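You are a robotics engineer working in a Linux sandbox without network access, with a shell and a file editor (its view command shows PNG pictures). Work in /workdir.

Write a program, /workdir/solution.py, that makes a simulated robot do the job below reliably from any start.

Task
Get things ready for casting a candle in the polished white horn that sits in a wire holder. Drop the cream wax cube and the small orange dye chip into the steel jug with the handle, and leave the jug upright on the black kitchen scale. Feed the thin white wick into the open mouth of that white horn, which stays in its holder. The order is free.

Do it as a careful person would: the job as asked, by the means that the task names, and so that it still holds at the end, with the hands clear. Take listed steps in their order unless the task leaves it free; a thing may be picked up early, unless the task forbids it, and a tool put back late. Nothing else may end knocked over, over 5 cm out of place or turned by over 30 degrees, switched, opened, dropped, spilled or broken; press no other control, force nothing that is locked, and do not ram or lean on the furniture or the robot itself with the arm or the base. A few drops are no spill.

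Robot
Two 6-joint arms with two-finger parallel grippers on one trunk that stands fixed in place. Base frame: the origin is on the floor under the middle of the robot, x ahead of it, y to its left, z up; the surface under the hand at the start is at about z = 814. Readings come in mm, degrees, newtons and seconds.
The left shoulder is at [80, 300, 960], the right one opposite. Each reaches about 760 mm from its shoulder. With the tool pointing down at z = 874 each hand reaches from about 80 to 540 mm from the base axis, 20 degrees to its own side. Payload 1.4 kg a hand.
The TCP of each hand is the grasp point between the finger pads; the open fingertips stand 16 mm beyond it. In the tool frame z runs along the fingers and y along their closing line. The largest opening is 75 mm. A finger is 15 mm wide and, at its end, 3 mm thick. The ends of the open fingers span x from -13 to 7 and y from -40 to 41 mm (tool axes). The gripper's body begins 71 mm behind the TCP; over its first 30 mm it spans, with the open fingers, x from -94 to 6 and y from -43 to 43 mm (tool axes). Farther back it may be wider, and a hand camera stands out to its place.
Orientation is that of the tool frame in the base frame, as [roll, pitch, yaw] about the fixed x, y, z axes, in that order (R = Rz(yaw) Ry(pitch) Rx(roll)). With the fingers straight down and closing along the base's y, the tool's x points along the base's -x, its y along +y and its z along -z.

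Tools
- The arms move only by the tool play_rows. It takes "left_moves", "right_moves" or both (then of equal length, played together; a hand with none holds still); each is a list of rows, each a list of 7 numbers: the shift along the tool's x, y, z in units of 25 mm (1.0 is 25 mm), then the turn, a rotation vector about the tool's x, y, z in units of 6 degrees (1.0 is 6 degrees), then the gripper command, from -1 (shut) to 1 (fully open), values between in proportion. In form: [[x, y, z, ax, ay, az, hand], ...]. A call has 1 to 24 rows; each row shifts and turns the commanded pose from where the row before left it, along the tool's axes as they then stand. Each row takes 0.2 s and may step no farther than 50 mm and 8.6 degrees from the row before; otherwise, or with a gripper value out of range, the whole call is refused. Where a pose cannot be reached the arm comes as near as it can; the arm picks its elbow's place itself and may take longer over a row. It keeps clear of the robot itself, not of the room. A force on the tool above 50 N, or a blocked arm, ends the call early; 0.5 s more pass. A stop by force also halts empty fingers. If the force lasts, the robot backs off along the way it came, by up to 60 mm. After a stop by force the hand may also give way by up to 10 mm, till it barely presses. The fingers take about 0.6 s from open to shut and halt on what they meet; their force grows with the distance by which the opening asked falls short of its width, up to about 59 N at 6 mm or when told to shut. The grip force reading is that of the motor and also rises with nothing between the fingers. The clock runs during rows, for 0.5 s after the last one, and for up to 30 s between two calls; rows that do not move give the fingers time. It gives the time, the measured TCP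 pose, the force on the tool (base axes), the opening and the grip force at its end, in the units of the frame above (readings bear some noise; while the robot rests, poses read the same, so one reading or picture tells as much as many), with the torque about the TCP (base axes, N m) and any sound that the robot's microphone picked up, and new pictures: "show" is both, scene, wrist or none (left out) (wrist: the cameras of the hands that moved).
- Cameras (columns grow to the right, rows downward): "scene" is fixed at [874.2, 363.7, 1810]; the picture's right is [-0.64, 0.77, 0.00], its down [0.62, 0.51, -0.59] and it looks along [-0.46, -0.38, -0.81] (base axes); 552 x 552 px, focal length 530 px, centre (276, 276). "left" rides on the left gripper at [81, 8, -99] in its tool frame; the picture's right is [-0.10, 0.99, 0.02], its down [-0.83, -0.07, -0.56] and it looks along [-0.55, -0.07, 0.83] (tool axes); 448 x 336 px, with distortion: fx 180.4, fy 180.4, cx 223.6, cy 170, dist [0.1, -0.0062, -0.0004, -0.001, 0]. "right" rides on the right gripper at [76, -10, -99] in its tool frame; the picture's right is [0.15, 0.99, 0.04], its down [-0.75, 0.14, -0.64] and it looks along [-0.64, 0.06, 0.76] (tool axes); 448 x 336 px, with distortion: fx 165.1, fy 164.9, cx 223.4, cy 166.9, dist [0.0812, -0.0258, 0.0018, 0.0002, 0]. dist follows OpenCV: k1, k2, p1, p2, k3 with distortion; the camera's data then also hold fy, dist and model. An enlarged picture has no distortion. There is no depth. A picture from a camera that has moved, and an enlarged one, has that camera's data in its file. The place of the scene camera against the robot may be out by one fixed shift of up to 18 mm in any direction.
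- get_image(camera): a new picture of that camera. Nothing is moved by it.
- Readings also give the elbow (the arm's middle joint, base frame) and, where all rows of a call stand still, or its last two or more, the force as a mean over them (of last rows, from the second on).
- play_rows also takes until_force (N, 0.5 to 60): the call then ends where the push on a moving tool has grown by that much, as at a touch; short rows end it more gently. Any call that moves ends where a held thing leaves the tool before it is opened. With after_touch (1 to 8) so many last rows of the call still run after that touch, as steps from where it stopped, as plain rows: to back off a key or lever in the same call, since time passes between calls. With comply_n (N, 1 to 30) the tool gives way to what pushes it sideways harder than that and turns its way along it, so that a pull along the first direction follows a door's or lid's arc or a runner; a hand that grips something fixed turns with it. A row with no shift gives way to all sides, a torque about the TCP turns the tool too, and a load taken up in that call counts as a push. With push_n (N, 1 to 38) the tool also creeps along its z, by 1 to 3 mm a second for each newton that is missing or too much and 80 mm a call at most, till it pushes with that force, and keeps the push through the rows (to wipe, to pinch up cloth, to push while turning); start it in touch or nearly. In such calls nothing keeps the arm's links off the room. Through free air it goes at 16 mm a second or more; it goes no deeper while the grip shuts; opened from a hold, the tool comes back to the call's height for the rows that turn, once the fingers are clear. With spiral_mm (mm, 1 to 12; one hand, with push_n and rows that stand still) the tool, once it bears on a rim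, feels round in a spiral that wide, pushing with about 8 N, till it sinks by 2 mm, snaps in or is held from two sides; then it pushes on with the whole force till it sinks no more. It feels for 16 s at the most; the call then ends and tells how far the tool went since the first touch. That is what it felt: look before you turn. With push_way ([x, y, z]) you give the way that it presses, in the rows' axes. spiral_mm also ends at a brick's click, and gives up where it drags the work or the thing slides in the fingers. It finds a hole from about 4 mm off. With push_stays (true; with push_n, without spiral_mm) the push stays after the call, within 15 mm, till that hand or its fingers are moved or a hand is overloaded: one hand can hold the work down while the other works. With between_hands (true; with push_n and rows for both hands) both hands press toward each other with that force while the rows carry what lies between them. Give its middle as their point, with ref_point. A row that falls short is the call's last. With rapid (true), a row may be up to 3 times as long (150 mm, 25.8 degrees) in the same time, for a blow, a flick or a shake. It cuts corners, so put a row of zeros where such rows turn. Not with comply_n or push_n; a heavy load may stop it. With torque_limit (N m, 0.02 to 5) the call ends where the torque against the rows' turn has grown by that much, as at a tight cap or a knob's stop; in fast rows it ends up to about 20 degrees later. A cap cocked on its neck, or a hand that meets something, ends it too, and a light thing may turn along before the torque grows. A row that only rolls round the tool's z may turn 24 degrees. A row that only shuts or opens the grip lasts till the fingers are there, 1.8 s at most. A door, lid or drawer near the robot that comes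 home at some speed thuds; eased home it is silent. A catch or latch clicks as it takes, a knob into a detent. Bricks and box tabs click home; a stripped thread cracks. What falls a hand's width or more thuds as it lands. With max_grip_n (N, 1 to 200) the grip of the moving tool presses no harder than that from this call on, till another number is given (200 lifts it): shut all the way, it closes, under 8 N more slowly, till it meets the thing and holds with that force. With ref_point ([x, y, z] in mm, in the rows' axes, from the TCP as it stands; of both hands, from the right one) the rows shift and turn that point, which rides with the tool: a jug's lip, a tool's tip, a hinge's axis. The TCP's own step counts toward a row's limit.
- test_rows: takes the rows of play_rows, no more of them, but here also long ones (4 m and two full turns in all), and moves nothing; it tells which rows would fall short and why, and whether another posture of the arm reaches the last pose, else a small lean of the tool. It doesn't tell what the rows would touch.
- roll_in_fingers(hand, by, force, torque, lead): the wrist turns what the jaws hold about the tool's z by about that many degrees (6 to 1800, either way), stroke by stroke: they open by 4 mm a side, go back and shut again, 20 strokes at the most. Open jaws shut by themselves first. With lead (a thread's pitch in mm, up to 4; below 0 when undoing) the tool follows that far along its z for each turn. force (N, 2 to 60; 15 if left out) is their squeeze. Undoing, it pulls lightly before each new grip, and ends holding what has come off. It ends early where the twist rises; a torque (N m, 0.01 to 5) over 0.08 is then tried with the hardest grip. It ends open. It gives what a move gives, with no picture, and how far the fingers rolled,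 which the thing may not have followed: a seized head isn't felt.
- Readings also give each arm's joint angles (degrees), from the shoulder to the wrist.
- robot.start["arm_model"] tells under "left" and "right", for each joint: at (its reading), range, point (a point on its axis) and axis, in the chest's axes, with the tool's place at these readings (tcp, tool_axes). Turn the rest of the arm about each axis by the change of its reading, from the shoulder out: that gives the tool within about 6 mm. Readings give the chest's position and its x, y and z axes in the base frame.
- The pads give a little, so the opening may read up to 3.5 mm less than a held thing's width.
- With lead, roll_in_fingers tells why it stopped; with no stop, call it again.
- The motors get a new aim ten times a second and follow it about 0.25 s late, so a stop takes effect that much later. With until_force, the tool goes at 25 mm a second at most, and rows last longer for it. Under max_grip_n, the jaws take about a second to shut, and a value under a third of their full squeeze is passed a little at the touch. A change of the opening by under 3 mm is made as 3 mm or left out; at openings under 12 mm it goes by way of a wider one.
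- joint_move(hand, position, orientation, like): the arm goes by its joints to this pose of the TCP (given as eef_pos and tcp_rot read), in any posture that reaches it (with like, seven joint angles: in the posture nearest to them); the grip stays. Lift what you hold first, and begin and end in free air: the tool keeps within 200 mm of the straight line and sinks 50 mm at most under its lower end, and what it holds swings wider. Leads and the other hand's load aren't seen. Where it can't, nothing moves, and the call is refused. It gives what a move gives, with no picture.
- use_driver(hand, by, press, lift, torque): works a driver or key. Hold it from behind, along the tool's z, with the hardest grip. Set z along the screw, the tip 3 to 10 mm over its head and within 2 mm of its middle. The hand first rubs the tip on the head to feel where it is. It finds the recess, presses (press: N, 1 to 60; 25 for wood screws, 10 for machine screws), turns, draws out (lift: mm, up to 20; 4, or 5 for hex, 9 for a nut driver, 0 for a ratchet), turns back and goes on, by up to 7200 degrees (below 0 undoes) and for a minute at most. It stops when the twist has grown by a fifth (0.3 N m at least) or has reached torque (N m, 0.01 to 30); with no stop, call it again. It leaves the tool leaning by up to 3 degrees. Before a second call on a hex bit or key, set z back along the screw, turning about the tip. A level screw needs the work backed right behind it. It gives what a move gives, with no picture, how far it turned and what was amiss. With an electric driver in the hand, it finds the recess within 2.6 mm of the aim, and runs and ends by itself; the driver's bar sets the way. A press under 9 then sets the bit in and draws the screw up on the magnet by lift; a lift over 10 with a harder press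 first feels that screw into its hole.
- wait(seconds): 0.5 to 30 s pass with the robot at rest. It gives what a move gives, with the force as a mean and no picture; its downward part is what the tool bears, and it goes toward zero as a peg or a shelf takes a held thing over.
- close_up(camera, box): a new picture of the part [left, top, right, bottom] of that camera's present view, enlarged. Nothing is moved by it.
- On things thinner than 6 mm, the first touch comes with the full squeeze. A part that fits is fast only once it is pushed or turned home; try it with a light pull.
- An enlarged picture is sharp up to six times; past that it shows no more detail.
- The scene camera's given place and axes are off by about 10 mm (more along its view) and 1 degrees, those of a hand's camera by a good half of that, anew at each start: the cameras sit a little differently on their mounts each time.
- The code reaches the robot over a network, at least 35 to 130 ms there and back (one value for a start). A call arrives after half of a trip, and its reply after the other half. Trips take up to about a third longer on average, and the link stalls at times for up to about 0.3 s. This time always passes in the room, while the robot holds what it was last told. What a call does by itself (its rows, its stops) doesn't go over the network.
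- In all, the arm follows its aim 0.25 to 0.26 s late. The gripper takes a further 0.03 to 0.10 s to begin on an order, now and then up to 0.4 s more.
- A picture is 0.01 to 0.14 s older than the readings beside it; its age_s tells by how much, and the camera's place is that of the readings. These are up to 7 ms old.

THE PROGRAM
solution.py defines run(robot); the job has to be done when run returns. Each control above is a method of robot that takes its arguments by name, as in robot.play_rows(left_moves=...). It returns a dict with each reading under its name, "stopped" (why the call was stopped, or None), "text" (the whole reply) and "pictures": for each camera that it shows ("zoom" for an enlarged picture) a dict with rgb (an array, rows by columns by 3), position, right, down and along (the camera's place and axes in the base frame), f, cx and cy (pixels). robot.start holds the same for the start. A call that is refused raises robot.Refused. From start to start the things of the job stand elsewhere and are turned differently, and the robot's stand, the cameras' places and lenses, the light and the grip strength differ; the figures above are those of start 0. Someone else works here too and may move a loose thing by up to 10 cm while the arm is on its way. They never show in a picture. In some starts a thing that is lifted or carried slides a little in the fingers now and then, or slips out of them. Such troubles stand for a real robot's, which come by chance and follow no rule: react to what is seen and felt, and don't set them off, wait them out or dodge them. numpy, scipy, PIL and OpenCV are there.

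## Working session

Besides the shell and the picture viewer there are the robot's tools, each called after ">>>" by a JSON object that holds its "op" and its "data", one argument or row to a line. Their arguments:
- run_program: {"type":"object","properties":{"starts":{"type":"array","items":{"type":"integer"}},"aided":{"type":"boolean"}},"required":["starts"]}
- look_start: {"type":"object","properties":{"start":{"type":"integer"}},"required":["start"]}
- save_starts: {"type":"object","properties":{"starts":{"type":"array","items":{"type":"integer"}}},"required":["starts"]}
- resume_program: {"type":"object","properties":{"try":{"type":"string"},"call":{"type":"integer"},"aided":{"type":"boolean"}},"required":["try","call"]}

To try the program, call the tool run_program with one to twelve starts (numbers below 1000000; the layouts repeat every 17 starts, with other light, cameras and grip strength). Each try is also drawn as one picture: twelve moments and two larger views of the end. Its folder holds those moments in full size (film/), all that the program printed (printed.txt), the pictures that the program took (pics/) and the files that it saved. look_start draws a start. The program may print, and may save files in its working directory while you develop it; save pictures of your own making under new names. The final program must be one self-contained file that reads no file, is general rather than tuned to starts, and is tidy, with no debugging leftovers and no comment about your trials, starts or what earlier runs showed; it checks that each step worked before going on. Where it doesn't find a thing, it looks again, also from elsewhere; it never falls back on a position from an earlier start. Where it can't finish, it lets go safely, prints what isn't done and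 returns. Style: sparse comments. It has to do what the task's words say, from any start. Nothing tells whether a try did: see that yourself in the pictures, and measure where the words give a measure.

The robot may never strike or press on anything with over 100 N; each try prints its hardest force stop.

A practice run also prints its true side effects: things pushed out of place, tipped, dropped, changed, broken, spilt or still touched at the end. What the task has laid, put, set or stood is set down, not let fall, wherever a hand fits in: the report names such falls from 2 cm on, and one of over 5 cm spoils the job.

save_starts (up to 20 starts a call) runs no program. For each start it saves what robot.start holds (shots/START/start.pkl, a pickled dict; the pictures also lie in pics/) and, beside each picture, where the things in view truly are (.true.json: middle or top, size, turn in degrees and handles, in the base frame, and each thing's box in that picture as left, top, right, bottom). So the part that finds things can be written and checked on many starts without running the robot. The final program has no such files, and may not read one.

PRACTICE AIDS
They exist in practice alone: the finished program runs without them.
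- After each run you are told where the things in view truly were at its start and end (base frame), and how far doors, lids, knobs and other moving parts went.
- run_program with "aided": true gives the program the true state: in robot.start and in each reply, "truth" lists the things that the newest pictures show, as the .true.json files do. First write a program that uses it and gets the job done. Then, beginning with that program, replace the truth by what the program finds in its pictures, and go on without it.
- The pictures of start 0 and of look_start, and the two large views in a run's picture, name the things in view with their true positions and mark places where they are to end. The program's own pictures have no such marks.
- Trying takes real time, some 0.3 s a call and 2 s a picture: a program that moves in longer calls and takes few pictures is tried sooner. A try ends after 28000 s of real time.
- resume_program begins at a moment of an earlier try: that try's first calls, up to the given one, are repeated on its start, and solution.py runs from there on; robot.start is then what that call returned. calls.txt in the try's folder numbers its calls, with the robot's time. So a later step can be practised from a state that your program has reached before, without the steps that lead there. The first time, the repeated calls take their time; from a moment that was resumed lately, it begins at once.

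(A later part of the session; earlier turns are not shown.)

>>> {"op": "run_program", "data": {
  "starts": [3400,3401,3402,3403,3404,3405,3406,3407,3408]
}}

```text
start 3400: the program ran to its end; ended at 201 s after 151 calls; force stops 0; side effects: none; picture: runs/030_start3400/film.png
truly, at the start (base frame, mm): wax cube middle [528.0, -94.0, 827.0], turned 95.0 degrees; big wax jug middle [381.0, 222.0, 877.0], turned 32.0 degrees; dye chip middle [354.0, 27.0, 819.0], turned -167.0 degrees; kitchen scale pan top [498.0, -264.0, 832.0], turned -66.0 degrees; tabbed wick middle [586.0, -122.0, 866.0], turned -102.0 degrees; polished horn middle [755.0, -25.0, 953.0], turned -14.0 degrees; kitchen scale tare button middle [429.0, -352.0, 833.0], slid to -0.0 (shut 0.0, open 2.0); kitchen scale middle [482.0, -271.0, 823.0], turned -66.0 degrees; dye tray middle [527.0, 173.0, 818.0], turned -126.0 degrees; stirring stick middle [565.0, 486.0, 817.0], turned -68.0 degrees; slotted wick bar middle [623.0, -326.0, 817.0], turned -87.0 degrees; slotted wick bar middle [613.0, -207.0, 817.0], turned -82.0 degrees; lighter button middle [661.0, -301.0, 837.0], slid to -0.0 (shut 0.0, open 6.0); lighter safety slide middle [663.0, -274.0, 836.0], slid to -0.0 (shut 0.0, open 6.0); long lighter middle [661.0, -316.0, 824.0], turned -93.0 degrees; wax tray middle [723.0, 156.0, 823.0], turned -91.0 degrees
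truly, at the end (base frame, mm): wax cube middle [494.0, -258.0, 851.0], turned -166.0 degrees; big wax jug middle [518.0, -267.0, 895.0], turned -6.0 degrees; dye chip middle [523.0, -289.0, 841.0], turned 155.0 degrees; kitchen scale pan top [498.0, -264.0, 832.0], turned -66.0 degrees; tabbed wick middle [665.0, -10.0, 999.0], turned -82.0 degrees; polished horn middle [755.0, -25.0, 953.0], turned -14.0 degrees; kitchen scale tare button middle [429.0, -352.0, 833.0], slid to -0.0 (shut 0.0, open 2.0); kitchen scale middle [482.0, -271.0, 823.0], turned -66.0 degrees; stirring stick middle [565.0, 486.0, 817.0], turned -68.0 degrees; cow horn middle [401.0, -665.0, 832.0], turned -99.0 degrees; dye tray middle [527.0, 173.0, 818.0], turned -126.0 degrees; slotted wick bar middle [623.0, -326.0, 817.0], turned -87.0 degrees; lighter button middle [661.0, -301.0, 837.0], slid to -0.0 (shut 0.0, open 6.0); slotted wick bar middle [613.0, -207.0, 817.0], turned -82.0 degrees; lighter safety slide middle [663.0, -274.0, 836.0], slid to -0.0 (shut 0.0, open 6.0); long lighter middle [661.0, -316.0, 824.0], turned -93.0 degrees
truly, parts that move: kitchen scale tare button slides from 0 (shut) to 2 (open) mm: -0 at the start, -0 to -0 on the way, -0 at the end; lighter button slides from 0 (shut) to 6 (open) mm: -0 at the start, -0 to -0 on the way, -0 at the end; lighter safety slide slides from 0 (shut) to 6 (open) mm: -0 at the start, -0 to -0 on the way, -0 at the end
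Done.

start 3401: the program ran to its end; ended at 214 s after 164 calls; force stops 0; side effects: none; picture: runs/030_start3401/film.png
truly, at the start (base frame, mm): wax cube middle [475.0, -39.0, 847.0], turned -13.0 degrees; big wax jug middle [395.0, 144.0, 898.0], turned 136.0 degrees; dye chip middle [514.0, 41.0, 839.0], turned -120.0 degrees; kitchen scale pan top [402.0, -294.0, 852.0], turned -105.0 degrees; tabbed wick middle [541.0, -162.0, 887.0], turned -101.0 degrees; polished horn middle [746.0, -120.0, 975.0], turned -16.0 degrees; kitchen scale middle [385.0, -289.0, 843.0], turned -105.0 degrees; kitchen scale tare button middle [291.0, -320.0, 853.0], slid to -0.0 (shut 0.0, open 2.0); slotted wick bar middle [554.0, -252.0, 837.0], turned 87.0 degrees; slotted wick bar middle [535.0, -404.0, 837.0], turned -67.0 degrees; funnel middle [485.0, 339.0, 895.0], turned -89.0 degrees; lighter button middle [594.0, -294.0, 858.0], slid to -0.0 (shut 0.0, open 6.0); lighter safety slide middle [597.0, -267.0, 856.0], slid to -0.0 (shut 0.0, open 6.0); long lighter middle [592.0, -309.0, 844.0], turned -96.0 degrees; candle snuffer middle [662.0, -377.0, 852.0], turned -98.0 degrees; dye tray middle [565.0, 205.0, 838.0], turned -85.0 degrees
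truly, at the end (base frame, mm): wax cube middle [403.0, -280.0, 871.0], turned -21.0 degrees; big wax jug middle [420.0, -274.0, 916.0], turned 57.0 degrees; kitchen scale pan top [402.0, -294.0, 852.0], turned -105.0 degrees; tabbed wick middle [655.0, -100.0, 1022.0], turned -100.0 degrees; polished horn middle [746.0, -120.0, 975.0], turned -16.0 degrees; kitchen scale tare button middle [291.0, -320.0, 853.0], slid to -0.0 (shut 0.0, open 2.0); funnel middle [485.0, 339.0, 895.0], turned -89.0 degrees; kitchen scale middle [385.0, -289.0, 843.0], turned -105.0 degrees; oil bottle cap middle [439.0, -577.0, 974.0], turned 146.0 degrees; linseed oil bottle middle [439.0, -577.0, 906.0], turned 146.0 degrees; slotted wick bar middle [535.0, -404.0, 837.0], turned -67.0 degrees; slotted wick bar middle [554.0, -252.0, 837.0], turned 87.0 degrees; lighter button middle [594.0, -294.0, 858.0], slid to -0.0 (shut 0.0, open 6.0); lighter safety slide middle [597.0, -267.0, 856.0], slid to -0.0 (shut 0.0, open 6.0); dye tray middle [565.0, 205.0, 838.0], turned -85.0 degrees; long lighter middle [592.0, -309.0, 844.0], turned -96.0 degrees
truly, parts that move: kitchen scale tare button slides from 0 (shut) to 2 (open) mm: -0 at the start, -0 to -0 on the way, -0 at the end; lighter button slides from 0 (shut) to 6 (open) mm: -0 at the start, -0 to -0 on the way, -0 at the end; lighter safety slide slides from 0 (shut) to 6 (open) mm: -0 at the start, -0 to -0 on the way, -0 at the end
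Done.

start 3402: the program ran to its end; ended at 195 s after 151 calls; force stops 0; side effects: none; picture: runs/030_start3402/film.png
truly, at the start (base frame, mm): wax cube middle [480.0, 32.0, 806.0], turned 11.0 degrees; big wax jug middle [406.0, 165.0, 855.0], turned -52.0 degrees; dye chip middle [380.0, 43.0, 798.0], turned -122.0 degrees; kitchen scale pan top [435.0, -207.0, 810.0], turned -108.0 degrees; tabbed wick middle [541.0, -120.0, 844.0], turned -104.0 degrees; polished horn middle [710.0, -55.0, 929.0], turned -18.0 degrees; kitchen scale tare button middle [327.0, -226.0, 811.0], slid to -0.0 (shut 0.0, open 2.0); kitchen scale middle [419.0, -202.0, 802.0], turned -108.0 degrees; funnel middle [446.0, 420.0, 852.0], turned -159.0 degrees; slotted wick bar middle [535.0, -369.0, 796.0], turned -78.0 degrees; slotted wick bar middle [554.0, -193.0, 796.0], turned -94.0 degrees; dye tray middle [566.0, 218.0, 797.0], turned -144.0 degrees; lighter button middle [601.0, -236.0, 816.0], slid to -0.0 (shut 0.0, open 6.0); lighter safety slide middle [604.0, -210.0, 815.0], slid to -0.0 (shut 0.0, open 6.0); long lighter middle [599.0, -250.0, 803.0], turned -98.0 degrees; candle snuffer middle [635.0, -332.0, 811.0], turned -97.0 degrees
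truly, at the end (base frame, mm): big wax jug middle [427.0, -226.0, 872.0], turned -109.0 degrees; dye chip middle [433.0, -209.0, 844.0], turned -168.0 degrees; kitchen scale pan top [435.0, -207.0, 810.0], turned -108.0 degrees; tabbed wick middle [623.0, -26.0, 974.0], turned -76.0 degrees; polished horn middle [710.0, -55.0, 929.0], turned -18.0 degrees; funnel middle [446.0, 420.0, 852.0], turned -159.0 degrees; kitchen scale tare button middle [327.0, -226.0, 811.0], slid to -0.0 (shut 0.0, open 2.0); kitchen scale middle [419.0, -202.0, 802.0], turned -108.0 degrees; cow horn middle [263.0, -590.0, 811.0], turned -110.0 degrees; slotted wick bar middle [535.0, -369.0, 796.0], turned -78.0 degrees; oil bottle cap middle [571.0, 115.0, 927.0], turned -5.0 degrees; lighter button middle [601.0, -236.0, 816.0], slid to -0.0 (shut 0.0, open 6.0); slotted wick bar middle [554.0, -193.0, 796.0], turned -94.0 degrees; dye tray middle [566.0, 218.0, 797.0], turned -144.0 degrees; lighter safety slide middle [604.0, -210.0, 815.0], slid to -0.0 (shut 0.0, open 6.0); candle snuffer middle [635.0, -332.0, 811.0], turned -97.0 degrees
truly, parts that move: kitchen scale tare button slides from 0 (shut) to 2 (open) mm: -0 at the start, -0 to -0 on the way, -0 at the end; lighter button slides from 0 (shut) to 6 (open) mm: -0 at the start, -0 to -0 on the way, -0 at the end; lighter safety slide slides from 0 (shut) to 6 (open) mm: -0 at the start, -0 to -0 on the way, -0 at the end
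Done.

start 3403: the program ran to its end; ended at 295 s after 232 calls; force stops 0; side effects: none; picture: runs/030_start3403/film.png
truly, at the start (base frame, mm): wax cube middle [456.0, 29.0, 822.0], turned 132.0 degrees; big wax jug middle [485.0, 202.0, 872.0], turned 120.0 degrees; dye chip middle [417.0, -78.0, 814.0], turned -69.0 degrees; kitchen scale pan top [441.0, -218.0, 826.0], turned -113.0 degrees; tabbed wick middle [583.0, -91.0, 860.0], turned -112.0 degrees; polished horn middle [780.0, -58.0, 946.0], turned -20.0 degrees; kitchen scale middle [425.0, -211.0, 818.0], turned -113.0 degrees; kitchen scale tare button middle [330.0, -227.0, 827.0], slid to -0.0 (shut 0.0, open 2.0); slotted wick bar middle [562.0, -315.0, 812.0], turned -116.0 degrees; funnel middle [484.0, -492.0, 869.0], turned 111.0 degrees; lighter button middle [626.0, -271.0, 832.0], slid to -0.0 (shut 0.0, open 6.0); slotted wick bar middle [591.0, -189.0, 812.0], turned -94.0 degrees; dye tray middle [611.0, 232.0, 813.0], turned -62.0 degrees; lighter safety slide middle [629.0, -245.0, 831.0], slid to -0.0 (shut 0.0, open 6.0); long lighter middle [624.0, -286.0, 819.0], turned -96.0 degrees; candle snuffer middle [710.0, -270.0, 827.0], turned -91.0 degrees
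truly, at the end (base frame, mm): big wax jug middle [449.0, -195.0, 889.0], turned 68.0 degrees; dye chip middle [430.0, -207.0, 836.0], turned 42.0 degrees; kitchen scale pan top [441.0, -218.0, 826.0], turned -113.0 degrees; tabbed wick middle [693.0, -26.0, 992.0], turned -109.0 degrees; polished horn middle [780.0, -58.0, 946.0], turned -20.0 degrees; kitchen scale tare button middle [330.0, -227.0, 827.0], slid to -0.0 (shut 0.0, open 2.0); funnel middle [484.0, -492.0, 869.0], turned 111.0 degrees; kitchen scale middle [425.0, -211.0, 818.0], turned -113.0 degrees; slotted wick bar middle [562.0, -315.0, 812.0], turned -116.0 degrees; lighter button middle [626.0, -271.0, 832.0], slid to -0.0 (shut 0.0, open 6.0); dye tray middle [611.0, 232.0, 813.0], turned -62.0 degrees; lighter safety slide middle [629.0, -245.0, 831.0], slid to -0.0 (shut 0.0, open 6.0); slotted wick bar middle [591.0, -189.0, 812.0], turned -94.0 degrees; long lighter middle [624.0, -286.0, 819.0], turned -96.0 degrees; stirring stick middle [609.0, 551.0, 812.0], turned -118.0 degrees
truly, parts that move: kitchen scale tare button slides from 0 (shut) to 2 (open) mm: -0 at the start, -0 to -0 on the way, -0 at the end; lighter button slides from 0 (shut) to 6 (open) mm: -0 at the start, -0 to -0 on the way, -0 at the end; lighter safety slide slides from 0 (shut) to 6 (open) mm: -0 at the start, -0 to -0 on the way, -0 at the end
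Done.

start 3404: the program ran to its end; ended at 197 s after 154 calls; force stops 0; side effects: none; picture: runs/030_start3404/film.png
truly, at the start (base frame, mm): wax cube middle [316.0, 60.0, 804.0], turned -157.0 degrees; big wax jug middle [411.0, 139.0, 853.0], turned 112.0 degrees; dye chip middle [387.0, -34.0, 796.0], turned -10.0 degrees; kitchen scale pan top [452.0, -161.0, 808.0], turned -65.0 degrees; tabbed wick middle [573.0, -42.0, 841.0], turned -98.0 degrees; polished horn middle [727.0, 61.0, 926.0], turned 12.0 degrees; kitchen scale tare button middle [386.0, -248.0, 809.0], slid to -0.0 (shut 0.0, open 2.0); kitchen scale middle [437.0, -168.0, 800.0], turned -65.0 degrees; dye tray middle [530.0, 208.0, 795.0], turned -108.0 degrees; funnel middle [551.0, -451.0, 849.0], turned -80.0 degrees; slotted wick bar middle [594.0, -259.0, 794.0], turned -71.0 degrees; cow horn middle [395.0, -560.0, 809.0], turned -98.0 degrees; lighter button middle [635.0, -174.0, 814.0], slid to -0.0 (shut 0.0, open 6.0); slotted wick bar middle [589.0, -111.0, 794.0], turned -81.0 degrees; long lighter middle [637.0, -188.0, 801.0], turned -84.0 degrees; wax tray middle [681.0, 246.0, 800.0], turned -51.0 degrees
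truly, at the end (base frame, mm): wax cube middle [457.0, -169.0, 825.0], turned -175.0 degrees; big wax jug middle [468.0, -139.0, 869.0], turned 52.0 degrees; dye chip middle [441.0, -124.0, 820.0], turned -18.0 degrees; kitchen scale pan top [452.0, -161.0, 808.0], turned -65.0 degrees; tabbed wick middle [638.0, 47.0, 970.0], turned -99.0 degrees; polished horn middle [727.0, 61.0, 926.0], turned 12.0 degrees; kitchen scale tare button middle [386.0, -248.0, 809.0], slid to -0.0 (shut 0.0, open 2.0); cow horn middle [395.0, -560.0, 809.0], turned -98.0 degrees; funnel middle [551.0, -451.0, 849.0], turned -80.0 degrees; kitchen scale middle [437.0, -168.0, 800.0], turned -65.0 degrees; dye tray middle [530.0, 208.0, 795.0], turned -108.0 degrees; slotted wick bar middle [594.0, -259.0, 794.0], turned -71.0 degrees; stirring stick middle [467.0, 599.0, 794.0], turned -55.0 degrees; lighter button middle [635.0, -174.0, 814.0], slid to -0.0 (shut 0.0, open 6.0); lighter safety slide middle [632.0, -148.0, 812.0], slid to -0.0 (shut 0.0, open 6.0); slotted wick bar middle [589.0, -111.0, 794.0], turned -81.0 degrees
truly, parts that move: kitchen scale tare button slides from 0 (shut) to 2 (open) mm: -0 at the start, -0 to -0 on the way, -0 at the end; lighter button slides from 0 (shut) to 6 (open) mm: -0 at the start, -0 to -0 on the way, -0 at the end; lighter safety slide slides from 0 (shut) to 6 (open) mm: -0 at the start, -0 to -0 on the way, -0 at the end
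Done.

start 3405: the program ran to its end; ended at 195 s after 150 calls; force stops 0; side effects: none; picture: runs/030_start3405/film.png
truly, at the start (base frame, mm): wax cube middle [407.0, 34.0, 790.0], turned -170.0 degrees; big wax jug middle [357.0, 267.0, 839.0], turned -151.0 degrees; dye chip middle [443.0, 209.0, 782.0], turned -175.0 degrees; kitchen scale pan top [483.0, -78.0, 794.0], turned -84.0 degrees; tabbed wick middle [584.0, 18.0, 827.0], turned -82.0 degrees; polished horn middle [742.0, 103.0, 911.0], turned 22.0 degrees; dye tray middle [523.0, 279.0, 781.0], turned -25.0 degrees; kitchen scale tare button middle [393.0, -138.0, 795.0], slid to -0.0 (shut 0.0, open 2.0); cow horn middle [423.0, -505.0, 795.0], turned -97.0 degrees; slotted wick bar middle [583.0, -225.0, 780.0], turned -114.0 degrees; wax tray middle [693.0, 331.0, 786.0], turned -83.0 degrees; funnel middle [401.0, 501.0, 835.0], turned -108.0 degrees; kitchen scale middle [467.0, -80.0, 786.0], turned -84.0 degrees; stirring stick middle [521.0, 595.0, 780.0], turned -86.0 degrees; lighter button middle [658.0, -117.0, 800.0], slid to -0.0 (shut 0.0, open 6.0); oak horn stand middle [738.0, 101.0, 868.0], turned 22.0 degrees
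truly, at the end (base frame, mm): wax cube middle [462.0, -92.0, 812.0], turned 73.0 degrees; big wax jug middle [460.0, -68.0, 855.0], turned 154.0 degrees; kitchen scale pan top [483.0, -78.0, 794.0], turned -84.0 degrees; tabbed wick middle [657.0, 72.0, 956.0], turned -80.0 degrees; polished horn middle [742.0, 103.0, 911.0], turned 22.0 degrees; funnel middle [401.0, 501.0, 835.0], turned -108.0 degrees; cow horn middle [423.0, -505.0, 795.0], turned -97.0 degrees; dye tray middle [523.0, 279.0, 781.0], turned -25.0 degrees; kitchen scale tare button middle [393.0, -138.0, 795.0], slid to -0.0 (shut 0.0, open 2.0); slotted wick bar middle [583.0, -225.0, 780.0], turned -114.0 degrees; stirring stick middle [521.0, 595.0, 780.0], turned -86.0 degrees; kitchen scale middle [467.0, -80.0, 786.0], turned -84.0 degrees
truly, parts that move: kitchen scale tare button slides from 0 (shut) to 2 (open) mm: -0 at the start, -0 to -0 on the way, -0 at the end; lighter button slides from 0 (shut) to 6 (open) mm: -0 at the start, -0 to -0 on the way, -0 at the end; lighter safety slide slides from 0 (shut) to 6 (open) mm: -0 at the start, -0 to -0 on the way, -0 at the end
Done.

start 3406: the program ran to its end; ended at 256 s after 216 calls; force stops 0; side effects: none; picture: runs/030_start3406/film.png
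truly, at the start (base frame, mm): wax cube middle [327.0, 52.0, 832.0], turned -39.0 degrees; big wax jug middle [389.0, 206.0, 883.0], turned -8.0 degrees; dye chip middle [548.0, 71.0, 824.0], turned 115.0 degrees; kitchen scale pan top [438.0, -173.0, 837.0], turned -99.0 degrees; tabbed wick middle [586.0, -28.0, 871.0], turned -104.0 degrees; polished horn middle [734.0, 56.0, 959.0], turned -9.0 degrees; dye tray middle [534.0, 254.0, 823.0], turned -63.0 degrees; kitchen scale tare button middle [331.0, -209.0, 838.0], slid to -0.0 (shut 0.0, open 2.0); linseed oil bottle middle [420.0, 419.0, 890.0], turned -101.0 degrees; kitchen scale middle [421.0, -170.0, 828.0], turned -99.0 degrees; oil bottle cap middle [420.0, 419.0, 957.0], turned -101.0 degrees; slotted wick bar middle [559.0, -274.0, 822.0], turned -140.0 degrees; funnel middle [529.0, -420.0, 879.0], turned -104.0 degrees; wax tray middle [691.0, 329.0, 828.0], turned -65.0 degrees; cow horn middle [362.0, -574.0, 837.0], turned -101.0 degrees; lighter button middle [633.0, -186.0, 842.0], slid to -0.0 (shut 0.0, open 6.0)
truly, at the end (base frame, mm): big wax jug middle [456.0, -182.0, 900.0], turned -21.0 degrees; kitchen scale pan top [438.0, -173.0, 837.0], turned -99.0 degrees; tabbed wick middle [641.0, 72.0, 1005.0], turned -91.0 degrees; polished horn middle [734.0, 57.0, 959.0], turned -9.0 degrees; oil bottle cap middle [420.0, 419.0, 957.0], turned -101.0 degrees; linseed oil bottle middle [420.0, 419.0, 890.0], turned -101.0 degrees; kitchen scale tare button middle [331.0, -209.0, 838.0], slid to -0.0 (shut 0.0, open 2.0); funnel middle [529.0, -420.0, 879.0], turned -104.0 degrees; cow horn middle [362.0, -574.0, 837.0], turned -101.0 degrees; kitchen scale middle [421.0, -170.0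, 828.0], turned -99.0 degrees; dye tray middle [534.0, 254.0, 823.0], turned -63.0 degrees; slotted wick bar middle [559.0, -274.0, 822.0], turned -140.0 degrees; stirring stick middle [516.0, 577.0, 822.0], turned -87.0 degrees; lighter button middle [633.0, -186.0, 842.0], slid to -0.0 (shut 0.0, open 6.0); lighter safety slide middle [632.0, -159.0, 841.0], slid to -0.0 (shut 0.0, open 6.0); slotted wick bar middle [590.0, -119.0, 822.0], turned -84.0 degrees
truly, parts that move: kitchen scale tare button slides from 0 (shut) to 2 (open) mm: -0 at the start, -0 to -0 on the way, -0 at the end; lighter button slides from 0 (shut) to 6 (open) mm: -0 at the start, -0 to -0 on the way, -0 at the end; lighter safety slide slides from 0 (shut) to 6 (open) mm: -0 at the start, -0 to -0 on the way, -0 at the end
Looking again: the jug has slid in the fingers
Done.

start 3407: the program ran to its end; ended at 270 s after 228 calls; force stops 0; side effects: none; picture: runs/030_start3407/film.png
truly, at the start (base frame, mm): wax cube middle [420.0, -21.0, 812.0], turned -68.0 degrees; big wax jug middle [483.0, 286.0, 863.0], turned 151.0 degrees; dye chip middle [544.0, 92.0, 804.0], turned 135.0 degrees; kitchen scale pan top [537.0, -118.0, 817.0], turned -79.0 degrees; tabbed wick middle [651.0, -20.0, 851.0], turned -104.0 degrees; polished horn middle [817.0, 11.0, 938.0], turned 6.0 degrees; kitchen scale tare button middle [451.0, -189.0, 818.0], slid to -0.0 (shut 0.0, open 2.0); funnel middle [510.0, -387.0, 859.0], turned -176.0 degrees; cow horn middle [381.0, -537.0, 817.0], turned -108.0 degrees; kitchen scale middle [521.0, -122.0, 808.0], turned -79.0 degrees; linseed oil bottle middle [583.0, 442.0, 870.0], turned -175.0 degrees; oil bottle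 cap middle [583.0, 442.0, 936.0], turned -175.0 degrees; dye tray middle [649.0, 274.0, 804.0], turned -95.0 degrees; slotted wick bar middle [650.0, -252.0, 802.0], turned -102.0 degrees; slotted wick bar middle [663.0, -121.0, 802.0], turned -92.0 degrees; lighter button middle [706.0, -180.0, 823.0], slid to -0.0 (shut 0.0, open 6.0)
truly, at the end (base frame, mm): big wax jug middle [540.0, -98.0, 880.0], turned 67.0 degrees; dye chip middle [533.0, -119.0, 826.0], turned 92.0 degrees; kitchen scale pan top [537.0, -118.0, 817.0], turned -79.0 degrees; polished horn middle [817.0, 11.0, 938.0], turned 6.0 degrees; oil bottle cap middle [583.0, 442.0, 936.0], turned -175.0 degrees; funnel middle [510.0, -387.0, 859.0], turned -176.0 degrees; cow horn middle [381.0, -537.0, 817.0], turned -108.0 degrees; linseed oil bottle middle [583.0, 442.0, 870.0], turned -175.0 degrees; kitchen scale tare button middle [451.0, -189.0, 818.0], slid to -0.0 (shut 0.0, open 2.0); kitchen scale middle [521.0, -122.0, 808.0], turned -79.0 degrees; dye tray middle [649.0, 274.0, 804.0], turned -95.0 degrees; slotted wick bar middle [650.0, -252.0, 802.0], turned -102.0 degrees
truly, parts that move: kitchen scale tare button slides from 0 (shut) to 2 (open) mm: -0 at the start, -0 to -0 on the way, -0 at the end; lighter button slides from 0 (shut) to 6 (open) mm: -0 at the start, -0 to -0 on the way, -0 at the end; lighter safety slide slides from 0 (shut) to 6 (open) mm: -0 at the start, -0 to -0 on the way, -0 at the end
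Done.

start 3408: the program ran to its end; ended at 325 s after 252 calls; force stops 0; side effects: none; picture: runs/030_start3408/film.png
truly, at the start (base frame, mm): wax cube middle [370.0, -62.0, 831.0], turned -24.0 degrees; big wax jug middle [474.0, 279.0, 881.0], turned -68.0 degrees; dye chip middle [483.0, -28.0, 823.0], turned -12.0 degrees; kitchen scale pan top [449.0, -205.0, 836.0], turned -97.0 degrees; tabbed wick middle [570.0, -59.0, 870.0], turned -92.0 degrees; polished horn middle [773.0, 29.0, 957.0], turned -4.0 degrees; kitchen scale tare button middle [344.0, -245.0, 837.0], slid to -0.0 (shut 0.0, open 2.0); kitchen scale middle [432.0, -203.0, 827.0], turned -97.0 degrees; slotted wick bar middle [584.0, -323.0, 821.0], turned -133.0 degrees; slotted wick bar middle [581.0, -147.0, 821.0], turned 102.0 degrees; cow horn middle [367.0, -595.0, 836.0], turned -102.0 degrees; dye tray middle [564.0, 232.0, 822.0], turned -93.0 degrees; lighter button middle [674.0, -193.0, 842.0], slid to -0.0 (shut 0.0, open 6.0); lighter safety slide middle [677.0, -166.0, 840.0], slid to -0.0 (shut 0.0, open 6.0); long lighter middle [672.0, -207.0, 828.0], turned -97.0 degrees; linseed oil bottle middle [568.0, 113.0, 889.0], turned -59.0 degrees
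truly, at the end (base frame, mm): wax cube middle [457.0, -220.0, 855.0], turned 139.0 degrees; big wax jug middle [435.0, -218.0, 899.0], turned -140.0 degrees; kitchen scale pan top [449.0, -205.0, 836.0], turned -97.0 degrees; tabbed wick middle [680.0, 38.0, 1002.0], turned -63.0 degrees; polished horn middle [773.0, 29.0, 957.0], turned -4.0 degrees; kitchen scale tare button middle [344.0, -245.0, 837.0], slid to -0.0 (shut 0.0, open 2.0); kitchen scale middle [432.0, -203.0, 827.0], turned -97.0 degrees; cow horn middle [367.0, -595.0, 836.0], turned -102.0 degrees; oil bottle cap middle [568.0, 113.0, 955.0], turned -59.0 degrees; slotted wick bar middle [584.0, -323.0, 821.0], turned -133.0 degrees; dye tray middle [564.0, 232.0, 822.0], turned -93.0 degrees; linseed oil bottle middle [568.0, 113.0, 889.0], turned -59.0 degrees; slotted wick bar middle [581.0, -147.0, 821.0], turned 102.0 degrees; stirring stick middle [573.0, 565.0, 821.0], turned -53.0 degrees; lighter button middle [674.0, -193.0, 842.0], slid to -0.0 (shut 0.0, open 6.0)
truly, parts that move: kitchen scale tare button slides from 0 (shut) to 2 (open) mm: -0 at the start, -0 to -0 on the way, -0 at the end; lighter button slides from 0 (shut) to 6 (open) mm: -0 at the start, -0 to -0 on the way, -0 at the end; lighter safety slide slides from 0 (shut) to 6 (open) mm: -0 at the start, -0 to -0 on the way, -0 at the end
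Looking again: stopped in row 7 (left hand): the held thing left the tool; the commanded pose is now the measured one
Done.
```

>>> {"op": "run_program", "data": {
  "starts": [3409,3410,3411,3412,3413,3414,3415,3416]
}}

```text
start 3409: the program ran to its end; ended at 238 s after 196 calls; force stops 0; side effects: none; picture: runs/031_start3409/film.png
truly, at the start (base frame, mm): wax cube middle [529.0, -270.0, 798.0], turned -150.0 degrees; big wax jug middle [653.0, -99.0, 847.0], turned 60.0 degrees; dye chip middle [534.0, -218.0, 791.0], turned 137.0 degrees; kitchen scale pan top [452.0, -434.0, 803.0], turned -112.0 degrees; tabbed wick middle [607.0, -405.0, 836.0], turned -130.0 degrees; polished horn middle [793.0, -470.0, 920.0], turned -22.0 degrees; kitchen scale middle [437.0, -428.0, 795.0], turned -112.0 degrees; kitchen scale tare button middle [344.0, -445.0, 804.0], slid to -0.0 (shut 0.0, open 2.0); slotted wick bar middle [581.0, -472.0, 789.0], turned -127.0 degrees; oil bottle cap middle [682.0, -315.0, 919.0], turned -168.0 degrees; linseed oil bottle middle [682.0, -315.0, 855.0], turned -168.0 degrees; slotted wick bar middle [507.0, -561.0, 789.0], turned -132.0 degrees; lighter safety slide middle [585.0, -528.0, 807.0], slid to -0.0 (shut 0.0, open 6.0); long lighter middle [559.0, -559.0, 796.0], turned -130.0 degrees; lighter button middle [568.0, -548.0, 809.0], slid to -0.0 (shut 0.0, open 6.0); candle snuffer middle [626.0, -582.0, 803.0], turned -137.0 degrees
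truly, at the end (base frame, mm): wax cube middle [469.0, -437.0, 819.0], turned -123.0 degrees; big wax jug middle [474.0, -425.0, 864.0], turned 14.0 degrees; kitchen scale pan top [452.0, -434.0, 803.0], turned -112.0 degrees; polished horn middle [793.0, -470.0, 920.0], turned -22.0 degrees; kitchen scale tare button middle [344.0, -445.0, 804.0], slid to -0.0 (shut 0.0, open 2.0); kitchen scale middle [437.0, -428.0, 795.0], turned -112.0 degrees; oil bottle cap middle [682.0, -315.0, 919.0], turned -168.0 degrees; slotted wick bar middle [581.0, -472.0, 789.0], turned -127.0 degrees; slotted wick bar middle [507.0, -561.0, 789.0], turned -132.0 degrees; lighter button middle [568.0, -548.0, 809.0], slid to -0.0 (shut 0.0, open 6.0); lighter safety slide middle [585.0, -528.0, 807.0], slid to -0.0 (shut 0.0, open 6.0); linseed oil bottle middle [682.0, -315.0, 855.0], turned -168.0 degrees; long lighter middle [559.0, -559.0, 796.0], turned -130.0 degrees; cow horn middle [125.0, -646.0, 804.0], turned -143.0 degrees
truly, parts that move: kitchen scale tare button slides from 0 (shut) to 2 (open) mm: -0 at the start, -0 to -0 on the way, -0 at the end; lighter safety slide slides from 0 (shut) to 6 (open) mm: -0 at the start, -0 to -0 on the way, -0 at the end; lighter button slides from 0 (shut) to 6 (open) mm: -0 at the start, -0 to -0 on the way, -0 at the end
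Done.

start 3410: the program ran to its end; ended at 253 s after 220 calls; force stops 0; side effects: none; picture: runs/031_start3410/film.png
truly, at the start (base frame, mm): wax cube middle [508.0, 1.0, 816.0], turned -99.0 degrees; big wax jug middle [412.0, 298.0, 866.0], turned -147.0 degrees; dye chip middle [353.0, 79.0, 808.0], turned 170.0 degrees; kitchen scale pan top [445.0, -186.0, 820.0], turned -80.0 degrees; tabbed wick middle [578.0, -64.0, 854.0], turned -95.0 degrees; polished horn middle [740.0, 13.0, 941.0], turned 22.0 degrees; kitchen scale tare button middle [357.0, -254.0, 821.0], slid to -0.0 (shut 0.0, open 2.0); kitchen scale middle [428.0, -189.0, 812.0], turned -80.0 degrees; linseed oil bottle middle [533.0, -443.0, 873.0], turned -68.0 degrees; oil bottle cap middle [533.0, -443.0, 939.0], turned -68.0 degrees; slotted wick bar middle [592.0, -272.0, 806.0], turned -82.0 degrees; cow horn middle [350.0, -581.0, 821.0], turned -102.0 degrees; slotted wick bar middle [565.0, -137.0, 806.0], turned 109.0 degrees; lighter button middle [621.0, -203.0, 826.0], slid to -0.0 (shut 0.0, open 6.0); dye tray middle [532.0, 221.0, 807.0], turned -57.0 degrees; lighter safety slide middle [620.0, -177.0, 825.0], slid to -0.0 (shut 0.0, open 6.0)
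truly, at the end (base frame, mm): big wax jug middle [425.0, -179.0, 883.0], turned 173.0 degrees; dye chip middle [469.0, -205.0, 830.0], turned -39.0 degrees; kitchen scale pan top [445.0, -186.0, 820.0], turned -80.0 degrees; polished horn middle [740.0, 13.0, 941.0], turned 22.0 degrees; oil bottle cap middle [533.0, -443.0, 939.0], turned -68.0 degrees; kitchen scale tare button middle [357.0, -254.0, 821.0], slid to -0.0 (shut 0.0, open 2.0); linseed oil bottle middle [533.0, -443.0, 873.0], turned -68.0 degrees; funnel middle [397.0, 546.0, 863.0], turned -6.0 degrees; cow horn middle [350.0, -581.0, 821.0], turned -102.0 degrees; kitchen scale middle [428.0, -189.0, 812.0], turned -80.0 degrees; dye tray middle [532.0, 221.0, 807.0], turned -57.0 degrees; slotted wick bar middle [592.0, -272.0, 806.0], turned -82.0 degrees; stirring stick middle [503.0, 576.0, 806.0], turned -84.0 degrees; lighter button middle [621.0, -203.0, 826.0], slid to -0.0 (shut 0.0, open 6.0); lighter safety slide middle [620.0, -177.0, 825.0], slid to -0.0 (shut 0.0, open 6.0); slotted wick bar middle [565.0, -137.0, 806.0], turned 109.0 degrees
truly, parts that move: kitchen scale tare button slides from 0 (shut) to 2 (open) mm: -0 at the start, -0 to -0 on the way, -0 at the end; lighter button slides from 0 (shut) to 6 (open) mm: -0 at the start, -0 to -0 on the way, -0 at the end; lighter safety slide slides from 0 (shut) to 6 (open) mm: -0 at the start, -0 to -0 on the way, -0 at the end
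Done.

start 3411: the program ran to its end; ended at 195 s after 151 calls; force stops 0; side effects: none; picture: runs/031_start3411/film.png
truly, at the start (base frame, mm): wax cube middle [471.0, 41.0, 819.0], turned 21.0 degrees; big wax jug middle [372.0, 222.0, 869.0], turned 124.0 degrees; dye chip middle [420.0, 132.0, 811.0], turned 52.0 degrees; kitchen scale pan top [445.0, -138.0, 823.0], turned -86.0 degrees; tabbed wick middle [558.0, -23.0, 858.0], turned -81.0 degrees; polished horn middle [704.0, 78.0, 944.0], turned -8.0 degrees; dye tray middle [479.0, 305.0, 810.0], turned -99.0 degrees; kitchen scale tare button middle [350.0, -197.0, 824.0], slid to -0.0 (shut 0.0, open 2.0); kitchen scale middle [428.0, -139.0, 815.0], turned -86.0 degrees; slotted wick bar middle [555.0, -268.0, 809.0], turned -98.0 degrees; wax tray middle [688.0, 275.0, 815.0], turned -75.0 degrees; cow horn middle [346.0, -562.0, 824.0], turned -99.0 degrees; lighter button middle [605.0, -173.0, 829.0], slid to -0.0 (shut 0.0, open 6.0); slotted wick bar middle [560.0, -107.0, 809.0], turned -83.0 degrees; lighter safety slide middle [603.0, -146.0, 828.0], slid to -0.0 (shut 0.0, open 6.0); long lighter middle [606.0, -187.0, 816.0], turned -86.0 degrees
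truly, at the end (base frame, mm): wax cube middle [447.0, -147.0, 840.0], turned 53.0 degrees; big wax jug middle [438.0, -117.0, 886.0], turned 112.0 degrees; kitchen scale pan top [445.0, -138.0, 823.0], turned -86.0 degrees; tabbed wick middle [612.0, 95.0, 990.0], turned -78.0 degrees; polished horn middle [704.0, 78.0, 944.0], turned -8.0 degrees; kitchen scale tare button middle [350.0, -197.0, 824.0], slid to -0.0 (shut 0.0, open 2.0); cow horn middle [346.0, -562.0, 824.0], turned -99.0 degrees; dye tray middle [479.0, 305.0, 810.0], turned -99.0 degrees; kitchen scale middle [428.0, -139.0, 815.0], turned -86.0 degrees; slotted wick bar middle [555.0, -268.0, 809.0], turned -98.0 degrees; stirring stick middle [521.0, 572.0, 809.0], turned -72.0 degrees; lighter button middle [605.0, -173.0, 829.0], slid to -0.0 (shut 0.0, open 6.0); lighter safety slide middle [603.0, -146.0, 828.0], slid to -0.0 (shut 0.0, open 6.0); long lighter middle [606.0, -187.0, 816.0], turned -86.0 degrees; slotted wick bar middle [560.0, -107.0, 809.0], turned -83.0 degrees; wax tray middle [688.0, 275.0, 815.0], turned -75.0 degrees
truly, parts that move: kitchen scale tare button slides from 0 (shut) to 2 (open) mm: -0 at the start, -0 to -0 on the way, -0 at the end; lighter button slides from 0 (shut) to 6 (open) mm: -0 at the start, -0 to -0 on the way, -0 at the end; lighter safety slide slides from 0 (shut) to 6 (open) mm: -0 at the start, -0 to -0 on the way, -0 at the end
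Done.

start 3412: the program ran to its end; ended at 256 s after 188 calls; force stops 0; side effects: none; picture: runs/031_start3412/film.png
truly, at the start (base frame, mm): wax cube middle [396.0, 38.0, 820.0], turned 107.0 degrees; big wax jug middle [524.0, 146.0, 870.0], turned 99.0 degrees; dye chip middle [586.0, -41.0, 812.0], turned -60.0 degrees; kitchen scale pan top [514.0, -200.0, 825.0], turned -90.0 degrees; tabbed wick middle [619.0, -94.0, 859.0], turned -82.0 degrees; polished horn middle [796.0, -5.0, 945.0], turned -9.0 degrees; kitchen scale tare button middle [415.0, -253.0, 826.0], slid to -0.0 (shut 0.0, open 2.0); funnel middle [471.0, -430.0, 867.0], turned -109.0 degrees; kitchen scale middle [496.0, -200.0, 816.0], turned -90.0 degrees; slotted wick bar middle [611.0, -323.0, 810.0], turned 78.0 degrees; cow horn middle [354.0, -589.0, 825.0], turned -108.0 degrees; dye tray middle [638.0, 231.0, 811.0], turned -73.0 degrees; slotted wick bar middle [631.0, -170.0, 810.0], turned -91.0 degrees; lighter button middle [680.0, -254.0, 830.0], slid to -0.0 (shut 0.0, open 6.0); lighter safety slide middle [686.0, -228.0, 829.0], slid to -0.0 (shut 0.0, open 6.0); long lighter middle [677.0, -268.0, 817.0], turned -103.0 degrees
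truly, at the end (base frame, mm): wax cube middle [520.0, -218.0, 842.0], turned 108.0 degrees; big wax jug middle [530.0, -185.0, 887.0], turned 43.0 degrees; kitchen scale pan top [514.0, -200.0, 825.0], turned -90.0 degrees; polished horn middle [796.0, -4.0, 945.0], turned -9.0 degrees; funnel middle [471.0, -430.0, 867.0], turned -109.0 degrees; kitchen scale tare button middle [415.0, -253.0, 826.0], slid to -0.0 (shut 0.0, open 2.0); cow horn middle [354.0, -589.0, 825.0], turned -108.0 degrees; kitchen scale middle [496.0, -200.0, 816.0], turned -90.0 degrees; slotted wick bar middle [611.0, -323.0, 810.0], turned 78.0 degrees; dye tray middle [638.0, 231.0, 811.0], turned -73.0 degrees; lighter button middle [680.0, -254.0, 830.0], slid to -0.0 (shut 0.0, open 6.0); slotted wick bar middle [631.0, -170.0, 810.0], turned -91.0 degrees; lighter safety slide middle [686.0, -228.0, 829.0], slid to -0.0 (shut 0.0, open 6.0)
truly, parts that move: kitchen scale tare button slides from 0 (shut) to 2 (open) mm: -0 at the start, -0 to -0 on the way, -0 at the end; lighter button slides from 0 (shut) to 6 (open) mm: -0 at the start, -0 to -0 on the way, -0 at the end; lighter safety slide slides from 0 (shut) to 6 (open) mm: -0 at the start, -0 to -0 on the way, -0 at the end
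Done.

start 3413: the program ran to its end; ended at 238 s after 202 calls; force stops 0; side effects: none; picture: runs/031_start3413/film.png
truly, at the start (base frame, mm): wax cube middle [354.0, 30.0, 815.0], turned -164.0 degrees; big wax jug middle [367.0, 205.0, 866.0], turned 152.0 degrees; dye chip middle [424.0, 55.0, 808.0], turned 65.0 degrees; kitchen scale pan top [473.0, -161.0, 820.0], turned -83.0 degrees; tabbed wick middle [568.0, -11.0, 855.0], turned -83.0 degrees; polished horn middle [743.0, 89.0, 941.0], turned 17.0 degrees; kitchen scale tare button middle [381.0, -225.0, 821.0], slid to -0.0 (shut 0.0, open 2.0); funnel middle [443.0, 424.0, 863.0], turned 74.0 degrees; dye tray middle [505.0, 268.0, 807.0], turned -134.0 degrees; kitchen scale middle [456.0, -163.0, 812.0], turned -83.0 degrees; cow horn middle [396.0, -552.0, 821.0], turned -98.0 degrees; slotted wick bar middle [602.0, -229.0, 805.0], turned -101.0 degrees; slotted wick bar middle [600.0, -89.0, 805.0], turned -81.0 degrees; lighter button middle [651.0, -132.0, 826.0], slid to -0.0 (shut 0.0, open 6.0); lighter safety slide middle [650.0, -105.0, 824.0], slid to -0.0 (shut 0.0, open 6.0); stirring stick middle [495.0, 594.0, 805.0], turned -68.0 degrees
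truly, at the end (base frame, mm): big wax jug middle [454.0, -144.0, 883.0], turned 157.0 degrees; dye chip middle [463.0, -150.0, 854.0], turned 41.0 degrees; kitchen scale pan top [473.0, -161.0, 820.0], turned -83.0 degrees; tabbed wick middle [653.0, 67.0, 987.0], turned -64.0 degrees; polished horn middle [743.0, 89.0, 941.0], turned 17.0 degrees; funnel middle [443.0, 424.0, 863.0], turned 74.0 degrees; kitchen scale tare button middle [381.0, -225.0, 821.0], slid to -0.0 (shut 0.0, open 2.0); cow horn middle [396.0, -552.0, 821.0], turned -98.0 degrees; dye tray middle [505.0, 268.0, 807.0], turned -134.0 degrees; kitchen scale middle [456.0, -163.0, 812.0], turned -83.0 degrees; stirring stick middle [495.0, 594.0, 805.0], turned -68.0 degrees; slotted wick bar middle [602.0, -229.0, 805.0], turned -101.0 degrees
truly, parts that move: kitchen scale tare button slides from 0 (shut) to 2 (open) mm: -0 at the start, -0 to -0 on the way, -0 at the end; lighter button slides from 0 (shut) to 6 (open) mm: -0 at the start, -0 to -0 on the way, -0 at the end; lighter safety slide slides from 0 (shut) to 6 (open) mm: -0 at the start, -0 to -0 on the way, -0 at the end
Looking again: stopped in row 11 (right hand): the held thing left the tool; the commanded pose is now the measured one
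Done.

start 3414: the program ran to its end; ended at 200 s after 159 calls; force stops 0; side effects: none; picture: runs/031_start3414/film.png
truly, at the start (base frame, mm): wax cube middle [445.0, 102.0, 804.0], turned 70.0 degrees; big wax jug middle [385.0, 268.0, 853.0], turned 119.0 degrees; dye chip middle [484.0, 11.0, 797.0], turned 163.0 degrees; kitchen scale pan top [457.0, -126.0, 809.0], turned -102.0 degrees; tabbed wick middle [586.0, 29.0, 842.0], turned -86.0 degrees; polished horn middle [750.0, 127.0, 925.0], turned 0.0 degrees; dye tray middle [525.0, 281.0, 796.0], turned -67.0 degrees; kitchen scale tare button middle [353.0, -156.0, 809.0], slid to -0.0 (shut 0.0, open 2.0); cow horn middle [387.0, -498.0, 809.0], turned -100.0 degrees; funnel middle [536.0, -414.0, 850.0], turned -130.0 degrees; linseed oil bottle middle [455.0, 484.0, 860.0], turned -73.0 degrees; oil bottle cap middle [455.0, 484.0, 924.0], turned -73.0 degrees; kitchen scale middle [441.0, -122.0, 800.0], turned -102.0 degrees; wax tray middle [673.0, 341.0, 800.0], turned -94.0 degrees; slotted wick bar middle [612.0, -210.0, 794.0], turned -85.0 degrees; lighter button middle [639.0, -121.0, 814.0], slid to -0.0 (shut 0.0, open 6.0)
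truly, at the end (base frame, mm): wax cube middle [481.0, -129.0, 827.0], turned 24.0 degrees; big wax jug middle [453.0, -105.0, 869.0], turned 111.0 degrees; dye chip middle [458.0, -119.0, 818.0], turned 162.0 degrees; kitchen scale pan top [457.0, -126.0, 809.0], turned -102.0 degrees; polished horn middle [750.0, 127.0, 925.0], turned 0.0 degrees; oil bottle cap middle [455.0, 484.0, 924.0], turned -73.0 degrees; linseed oil bottle middle [455.0, 484.0, 860.0], turned -73.0 degrees; cow horn middle [387.0, -498.0, 809.0], turned -100.0 degrees; funnel middle [536.0, -414.0, 850.0], turned -130.0 degrees; kitchen scale tare button middle [353.0, -156.0, 809.0], slid to -0.0 (shut 0.0, open 2.0); dye tray middle [525.0, 281.0, 796.0], turned -67.0 degrees; kitchen scale middle [441.0, -122.0, 800.0], turned -102.0 degrees; slotted wick bar middle [612.0, -210.0, 794.0], turned -85.0 degrees; wax tray middle [673.0, 341.0, 800.0], turned -94.0 degrees; stirring stick middle [498.0, 648.0, 794.0], turned -43.0 degrees
truly, parts that move: kitchen scale tare button slides from 0 (shut) to 2 (open) mm: -0 at the start, -0 to -0 on the way, -0 at the end; lighter button slides from 0 (shut) to 6 (open) mm: -0 at the start, -0 to -0 on the way, -0 at the end; lighter safety slide slides from 0 (shut) to 6 (open) mm: -0 at the start, -0 to -0 on the way, -0 at the end
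Done.

start 3415: the program ran to its end; ended at 193 s after 155 calls; force stops 0; side effects: none; picture: runs/031_start3415/film.png
truly, at the start (base frame, mm): wax cube middle [341.0, 73.0, 805.0], turned -149.0 degrees; big wax jug middle [435.0, 187.0, 855.0], turned 131.0 degrees; dye chip middle [417.0, -47.0, 798.0], turned -7.0 degrees; kitchen scale pan top [433.0, -200.0, 810.0], turned -110.0 degrees; tabbed wick middle [545.0, -83.0, 844.0], turned -91.0 degrees; polished horn middle [736.0, -64.0, 930.0], turned 8.0 degrees; kitchen scale tare button middle [323.0, -215.0, 811.0], slid to -0.0 (shut 0.0, open 2.0); kitchen scale middle [417.0, -194.0, 802.0], turned -110.0 degrees; slotted wick bar middle [533.0, -301.0, 795.0], turned -98.0 degrees; lighter button middle [578.0, -256.0, 816.0], slid to -0.0 (shut 0.0, open 6.0); dye tray middle [570.0, 229.0, 797.0], turned -98.0 degrees; lighter safety slide middle [581.0, -230.0, 814.0], slid to -0.0 (shut 0.0, open 6.0); slotted wick bar middle [546.0, -184.0, 795.0], turned -93.0 degrees; long lighter middle [576.0, -271.0, 802.0], turned -96.0 degrees; candle snuffer middle [631.0, -267.0, 810.0], turned -93.0 degrees; cow horn middle [255.0, -589.0, 811.0], turned -110.0 degrees
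truly, at the end (base frame, mm): wax cube middle [439.0, -197.0, 827.0], turned 134.0 degrees; big wax jug middle [433.0, -174.0, 872.0], turned 104.0 degrees; dye chip middle [438.0, -198.0, 844.0], turned 46.0 degrees; kitchen scale pan top [433.0, -200.0, 810.0], turned -110.0 degrees; tabbed wick middle [645.0, -79.0, 975.0], turned -98.0 degrees; polished horn middle [736.0, -64.0, 930.0], turned 8.0 degrees; kitchen scale tare button middle [323.0, -215.0, 811.0], slid to -0.0 (shut 0.0, open 2.0); kitchen scale middle [417.0, -194.0, 802.0], turned -110.0 degrees; cow horn middle [255.0, -589.0, 811.0], turned -110.0 degrees; slotted wick bar middle [533.0, -301.0, 795.0], turned -98.0 degrees; lighter button middle [578.0, -256.0, 816.0], slid to -0.0 (shut 0.0, open 6.0); lighter safety slide middle [581.0, -230.0, 814.0], slid to -0.0 (shut 0.0, open 6.0); dye tray middle [570.0, 229.0, 797.0], turned -98.0 degrees; long lighter middle [576.0, -271.0, 802.0], turned -96.0 degrees; slotted wick bar middle [546.0, -184.0, 795.0], turned -93.0 degrees; candle snuffer middle [631.0, -267.0, 810.0], turned -93.0 degrees
truly, parts that move: kitchen scale tare button slides from 0 (shut) to 2 (open) mm: -0 at the start, -0 to -0 on the way, -0 at the end; lighter button slides from 0 (shut) to 6 (open) mm: -0 at the start, -0 to -0 on the way, -0 at the end; lighter safety slide slides from 0 (shut) to 6 (open) mm: -0 at the start, -0 to -0 on the way, -0 at the end
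Done.

start 3416: the program ran to its end; ended at 244 s after 182 calls; force stops 0; side effects: none; picture: runs/031_start3416/film.png
truly, at the start (base frame, mm): wax cube middle [324.0, -81.0, 812.0], turned -51.0 degrees; big wax jug middle [392.0, 227.0, 861.0], turned -90.0 degrees; dye chip middle [431.0, -62.0, 804.0], turned -126.0 degrees; kitchen scale pan top [417.0, -214.0, 817.0], turned -82.0 degrees; tabbed wick middle [556.0, -86.0, 850.0], turned -78.0 degrees; polished horn middle [707.0, -45.0, 935.0], turned -13.0 degrees; kitchen scale tare button middle [328.0, -278.0, 818.0], slid to -0.0 (shut 0.0, open 2.0); kitchen scale middle [400.0, -216.0, 808.0], turned -82.0 degrees; funnel middle [433.0, 446.0, 858.0], turned 40.0 degrees; slotted wick bar middle [543.0, -301.0, 802.0], turned -97.0 degrees; dye tray middle [546.0, 149.0, 803.0], turned -114.0 degrees; lighter button middle [592.0, -240.0, 822.0], slid to -0.0 (shut 0.0, open 6.0); slotted wick bar middle [560.0, -179.0, 802.0], turned -99.0 degrees; lighter safety slide middle [596.0, -215.0, 821.0], slid to -0.0 (shut 0.0, open 6.0); long lighter middle [589.0, -255.0, 809.0], turned -100.0 degrees; stirring stick middle [568.0, 532.0, 802.0], turned -96.0 degrees
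truly, at the end (base frame, mm): wax cube middle [423.0, -228.0, 833.0], turned -75.0 degrees; big wax jug middle [400.0, -220.0, 878.0], turned -157.0 degrees; dye chip middle [404.0, -179.0, 828.0], turned -156.0 degrees; kitchen scale pan top [417.0, -214.0, 817.0], turned -82.0 degrees; polished horn middle [707.0, -45.0, 935.0], turned -13.0 degrees; funnel middle [433.0, 446.0, 858.0], turned 40.0 degrees; kitchen scale tare button middle [328.0, -278.0, 818.0], slid to -0.0 (shut 0.0, open 2.0); kitchen scale middle [400.0, -216.0, 808.0], turned -82.0 degrees; cow horn middle [276.0, -593.0, 817.0], turned -108.0 degrees; slotted wick bar middle [543.0, -301.0, 802.0], turned -97.0 degrees; lighter button middle [592.0, -240.0, 822.0], slid to -0.0 (shut 0.0, open 6.0); lighter safety slide middle [596.0, -215.0, 821.0], slid to -0.0 (shut 0.0, open 6.0); slotted wick bar middle [560.0, -179.0, 802.0], turned -99.0 degrees; long lighter middle [589.0, -255.0, 809.0], turned -100.0 degrees; dye tray middle [546.0, 149.0, 803.0], turned -114.0 degrees; stirring stick middle [568.0, 532.0, 802.0], turned -96.0 degrees
truly, parts that move: kitchen scale tare button slides from 0 (shut) to 2 (open) mm: -0 at the start, -0 to -0 on the way, -0 at the end; lighter button slides from 0 (shut) to 6 (open) mm: -0 at the start, -0 to -0 on the way, -0 at the end; lighter safety slide slides from 0 (shut) to 6 (open) mm: -0 at the start, -0 to -0 on the way, -0 at the end
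Done.
```

```bash
cd /workdir && cp solution.py /tmp/solution_030.py && rm -rf /tmp/src_bak_030 && cp -r src /tmp/src_bak_030; python dev/endcheck.py '03[01]_*'; python - <<'E'
import cv2,glob,numpy as np
ims=[]
for r in sorted(glob.glob('/workdir/runs/03[01]_*'),key=lambda s:s[-4:]):
    im=cv2.imread(sorted(glob.glob(r+'/film/*.png'))[-1]); 
    im=im[100:400,120:520].copy(); cv2.putText(im,r[-4:],(4,18),0,.6,(0,255,255),2); ims.append(im)
ims+= [ims[0]*0]*(20-len(ims))
cv2.imwrite('/workdir/dev/v2.png',np.vstack([np.hstack(ims[i:i+4]) for i in range(0,20,4)]))
E
```

```text
3409 no truth
```

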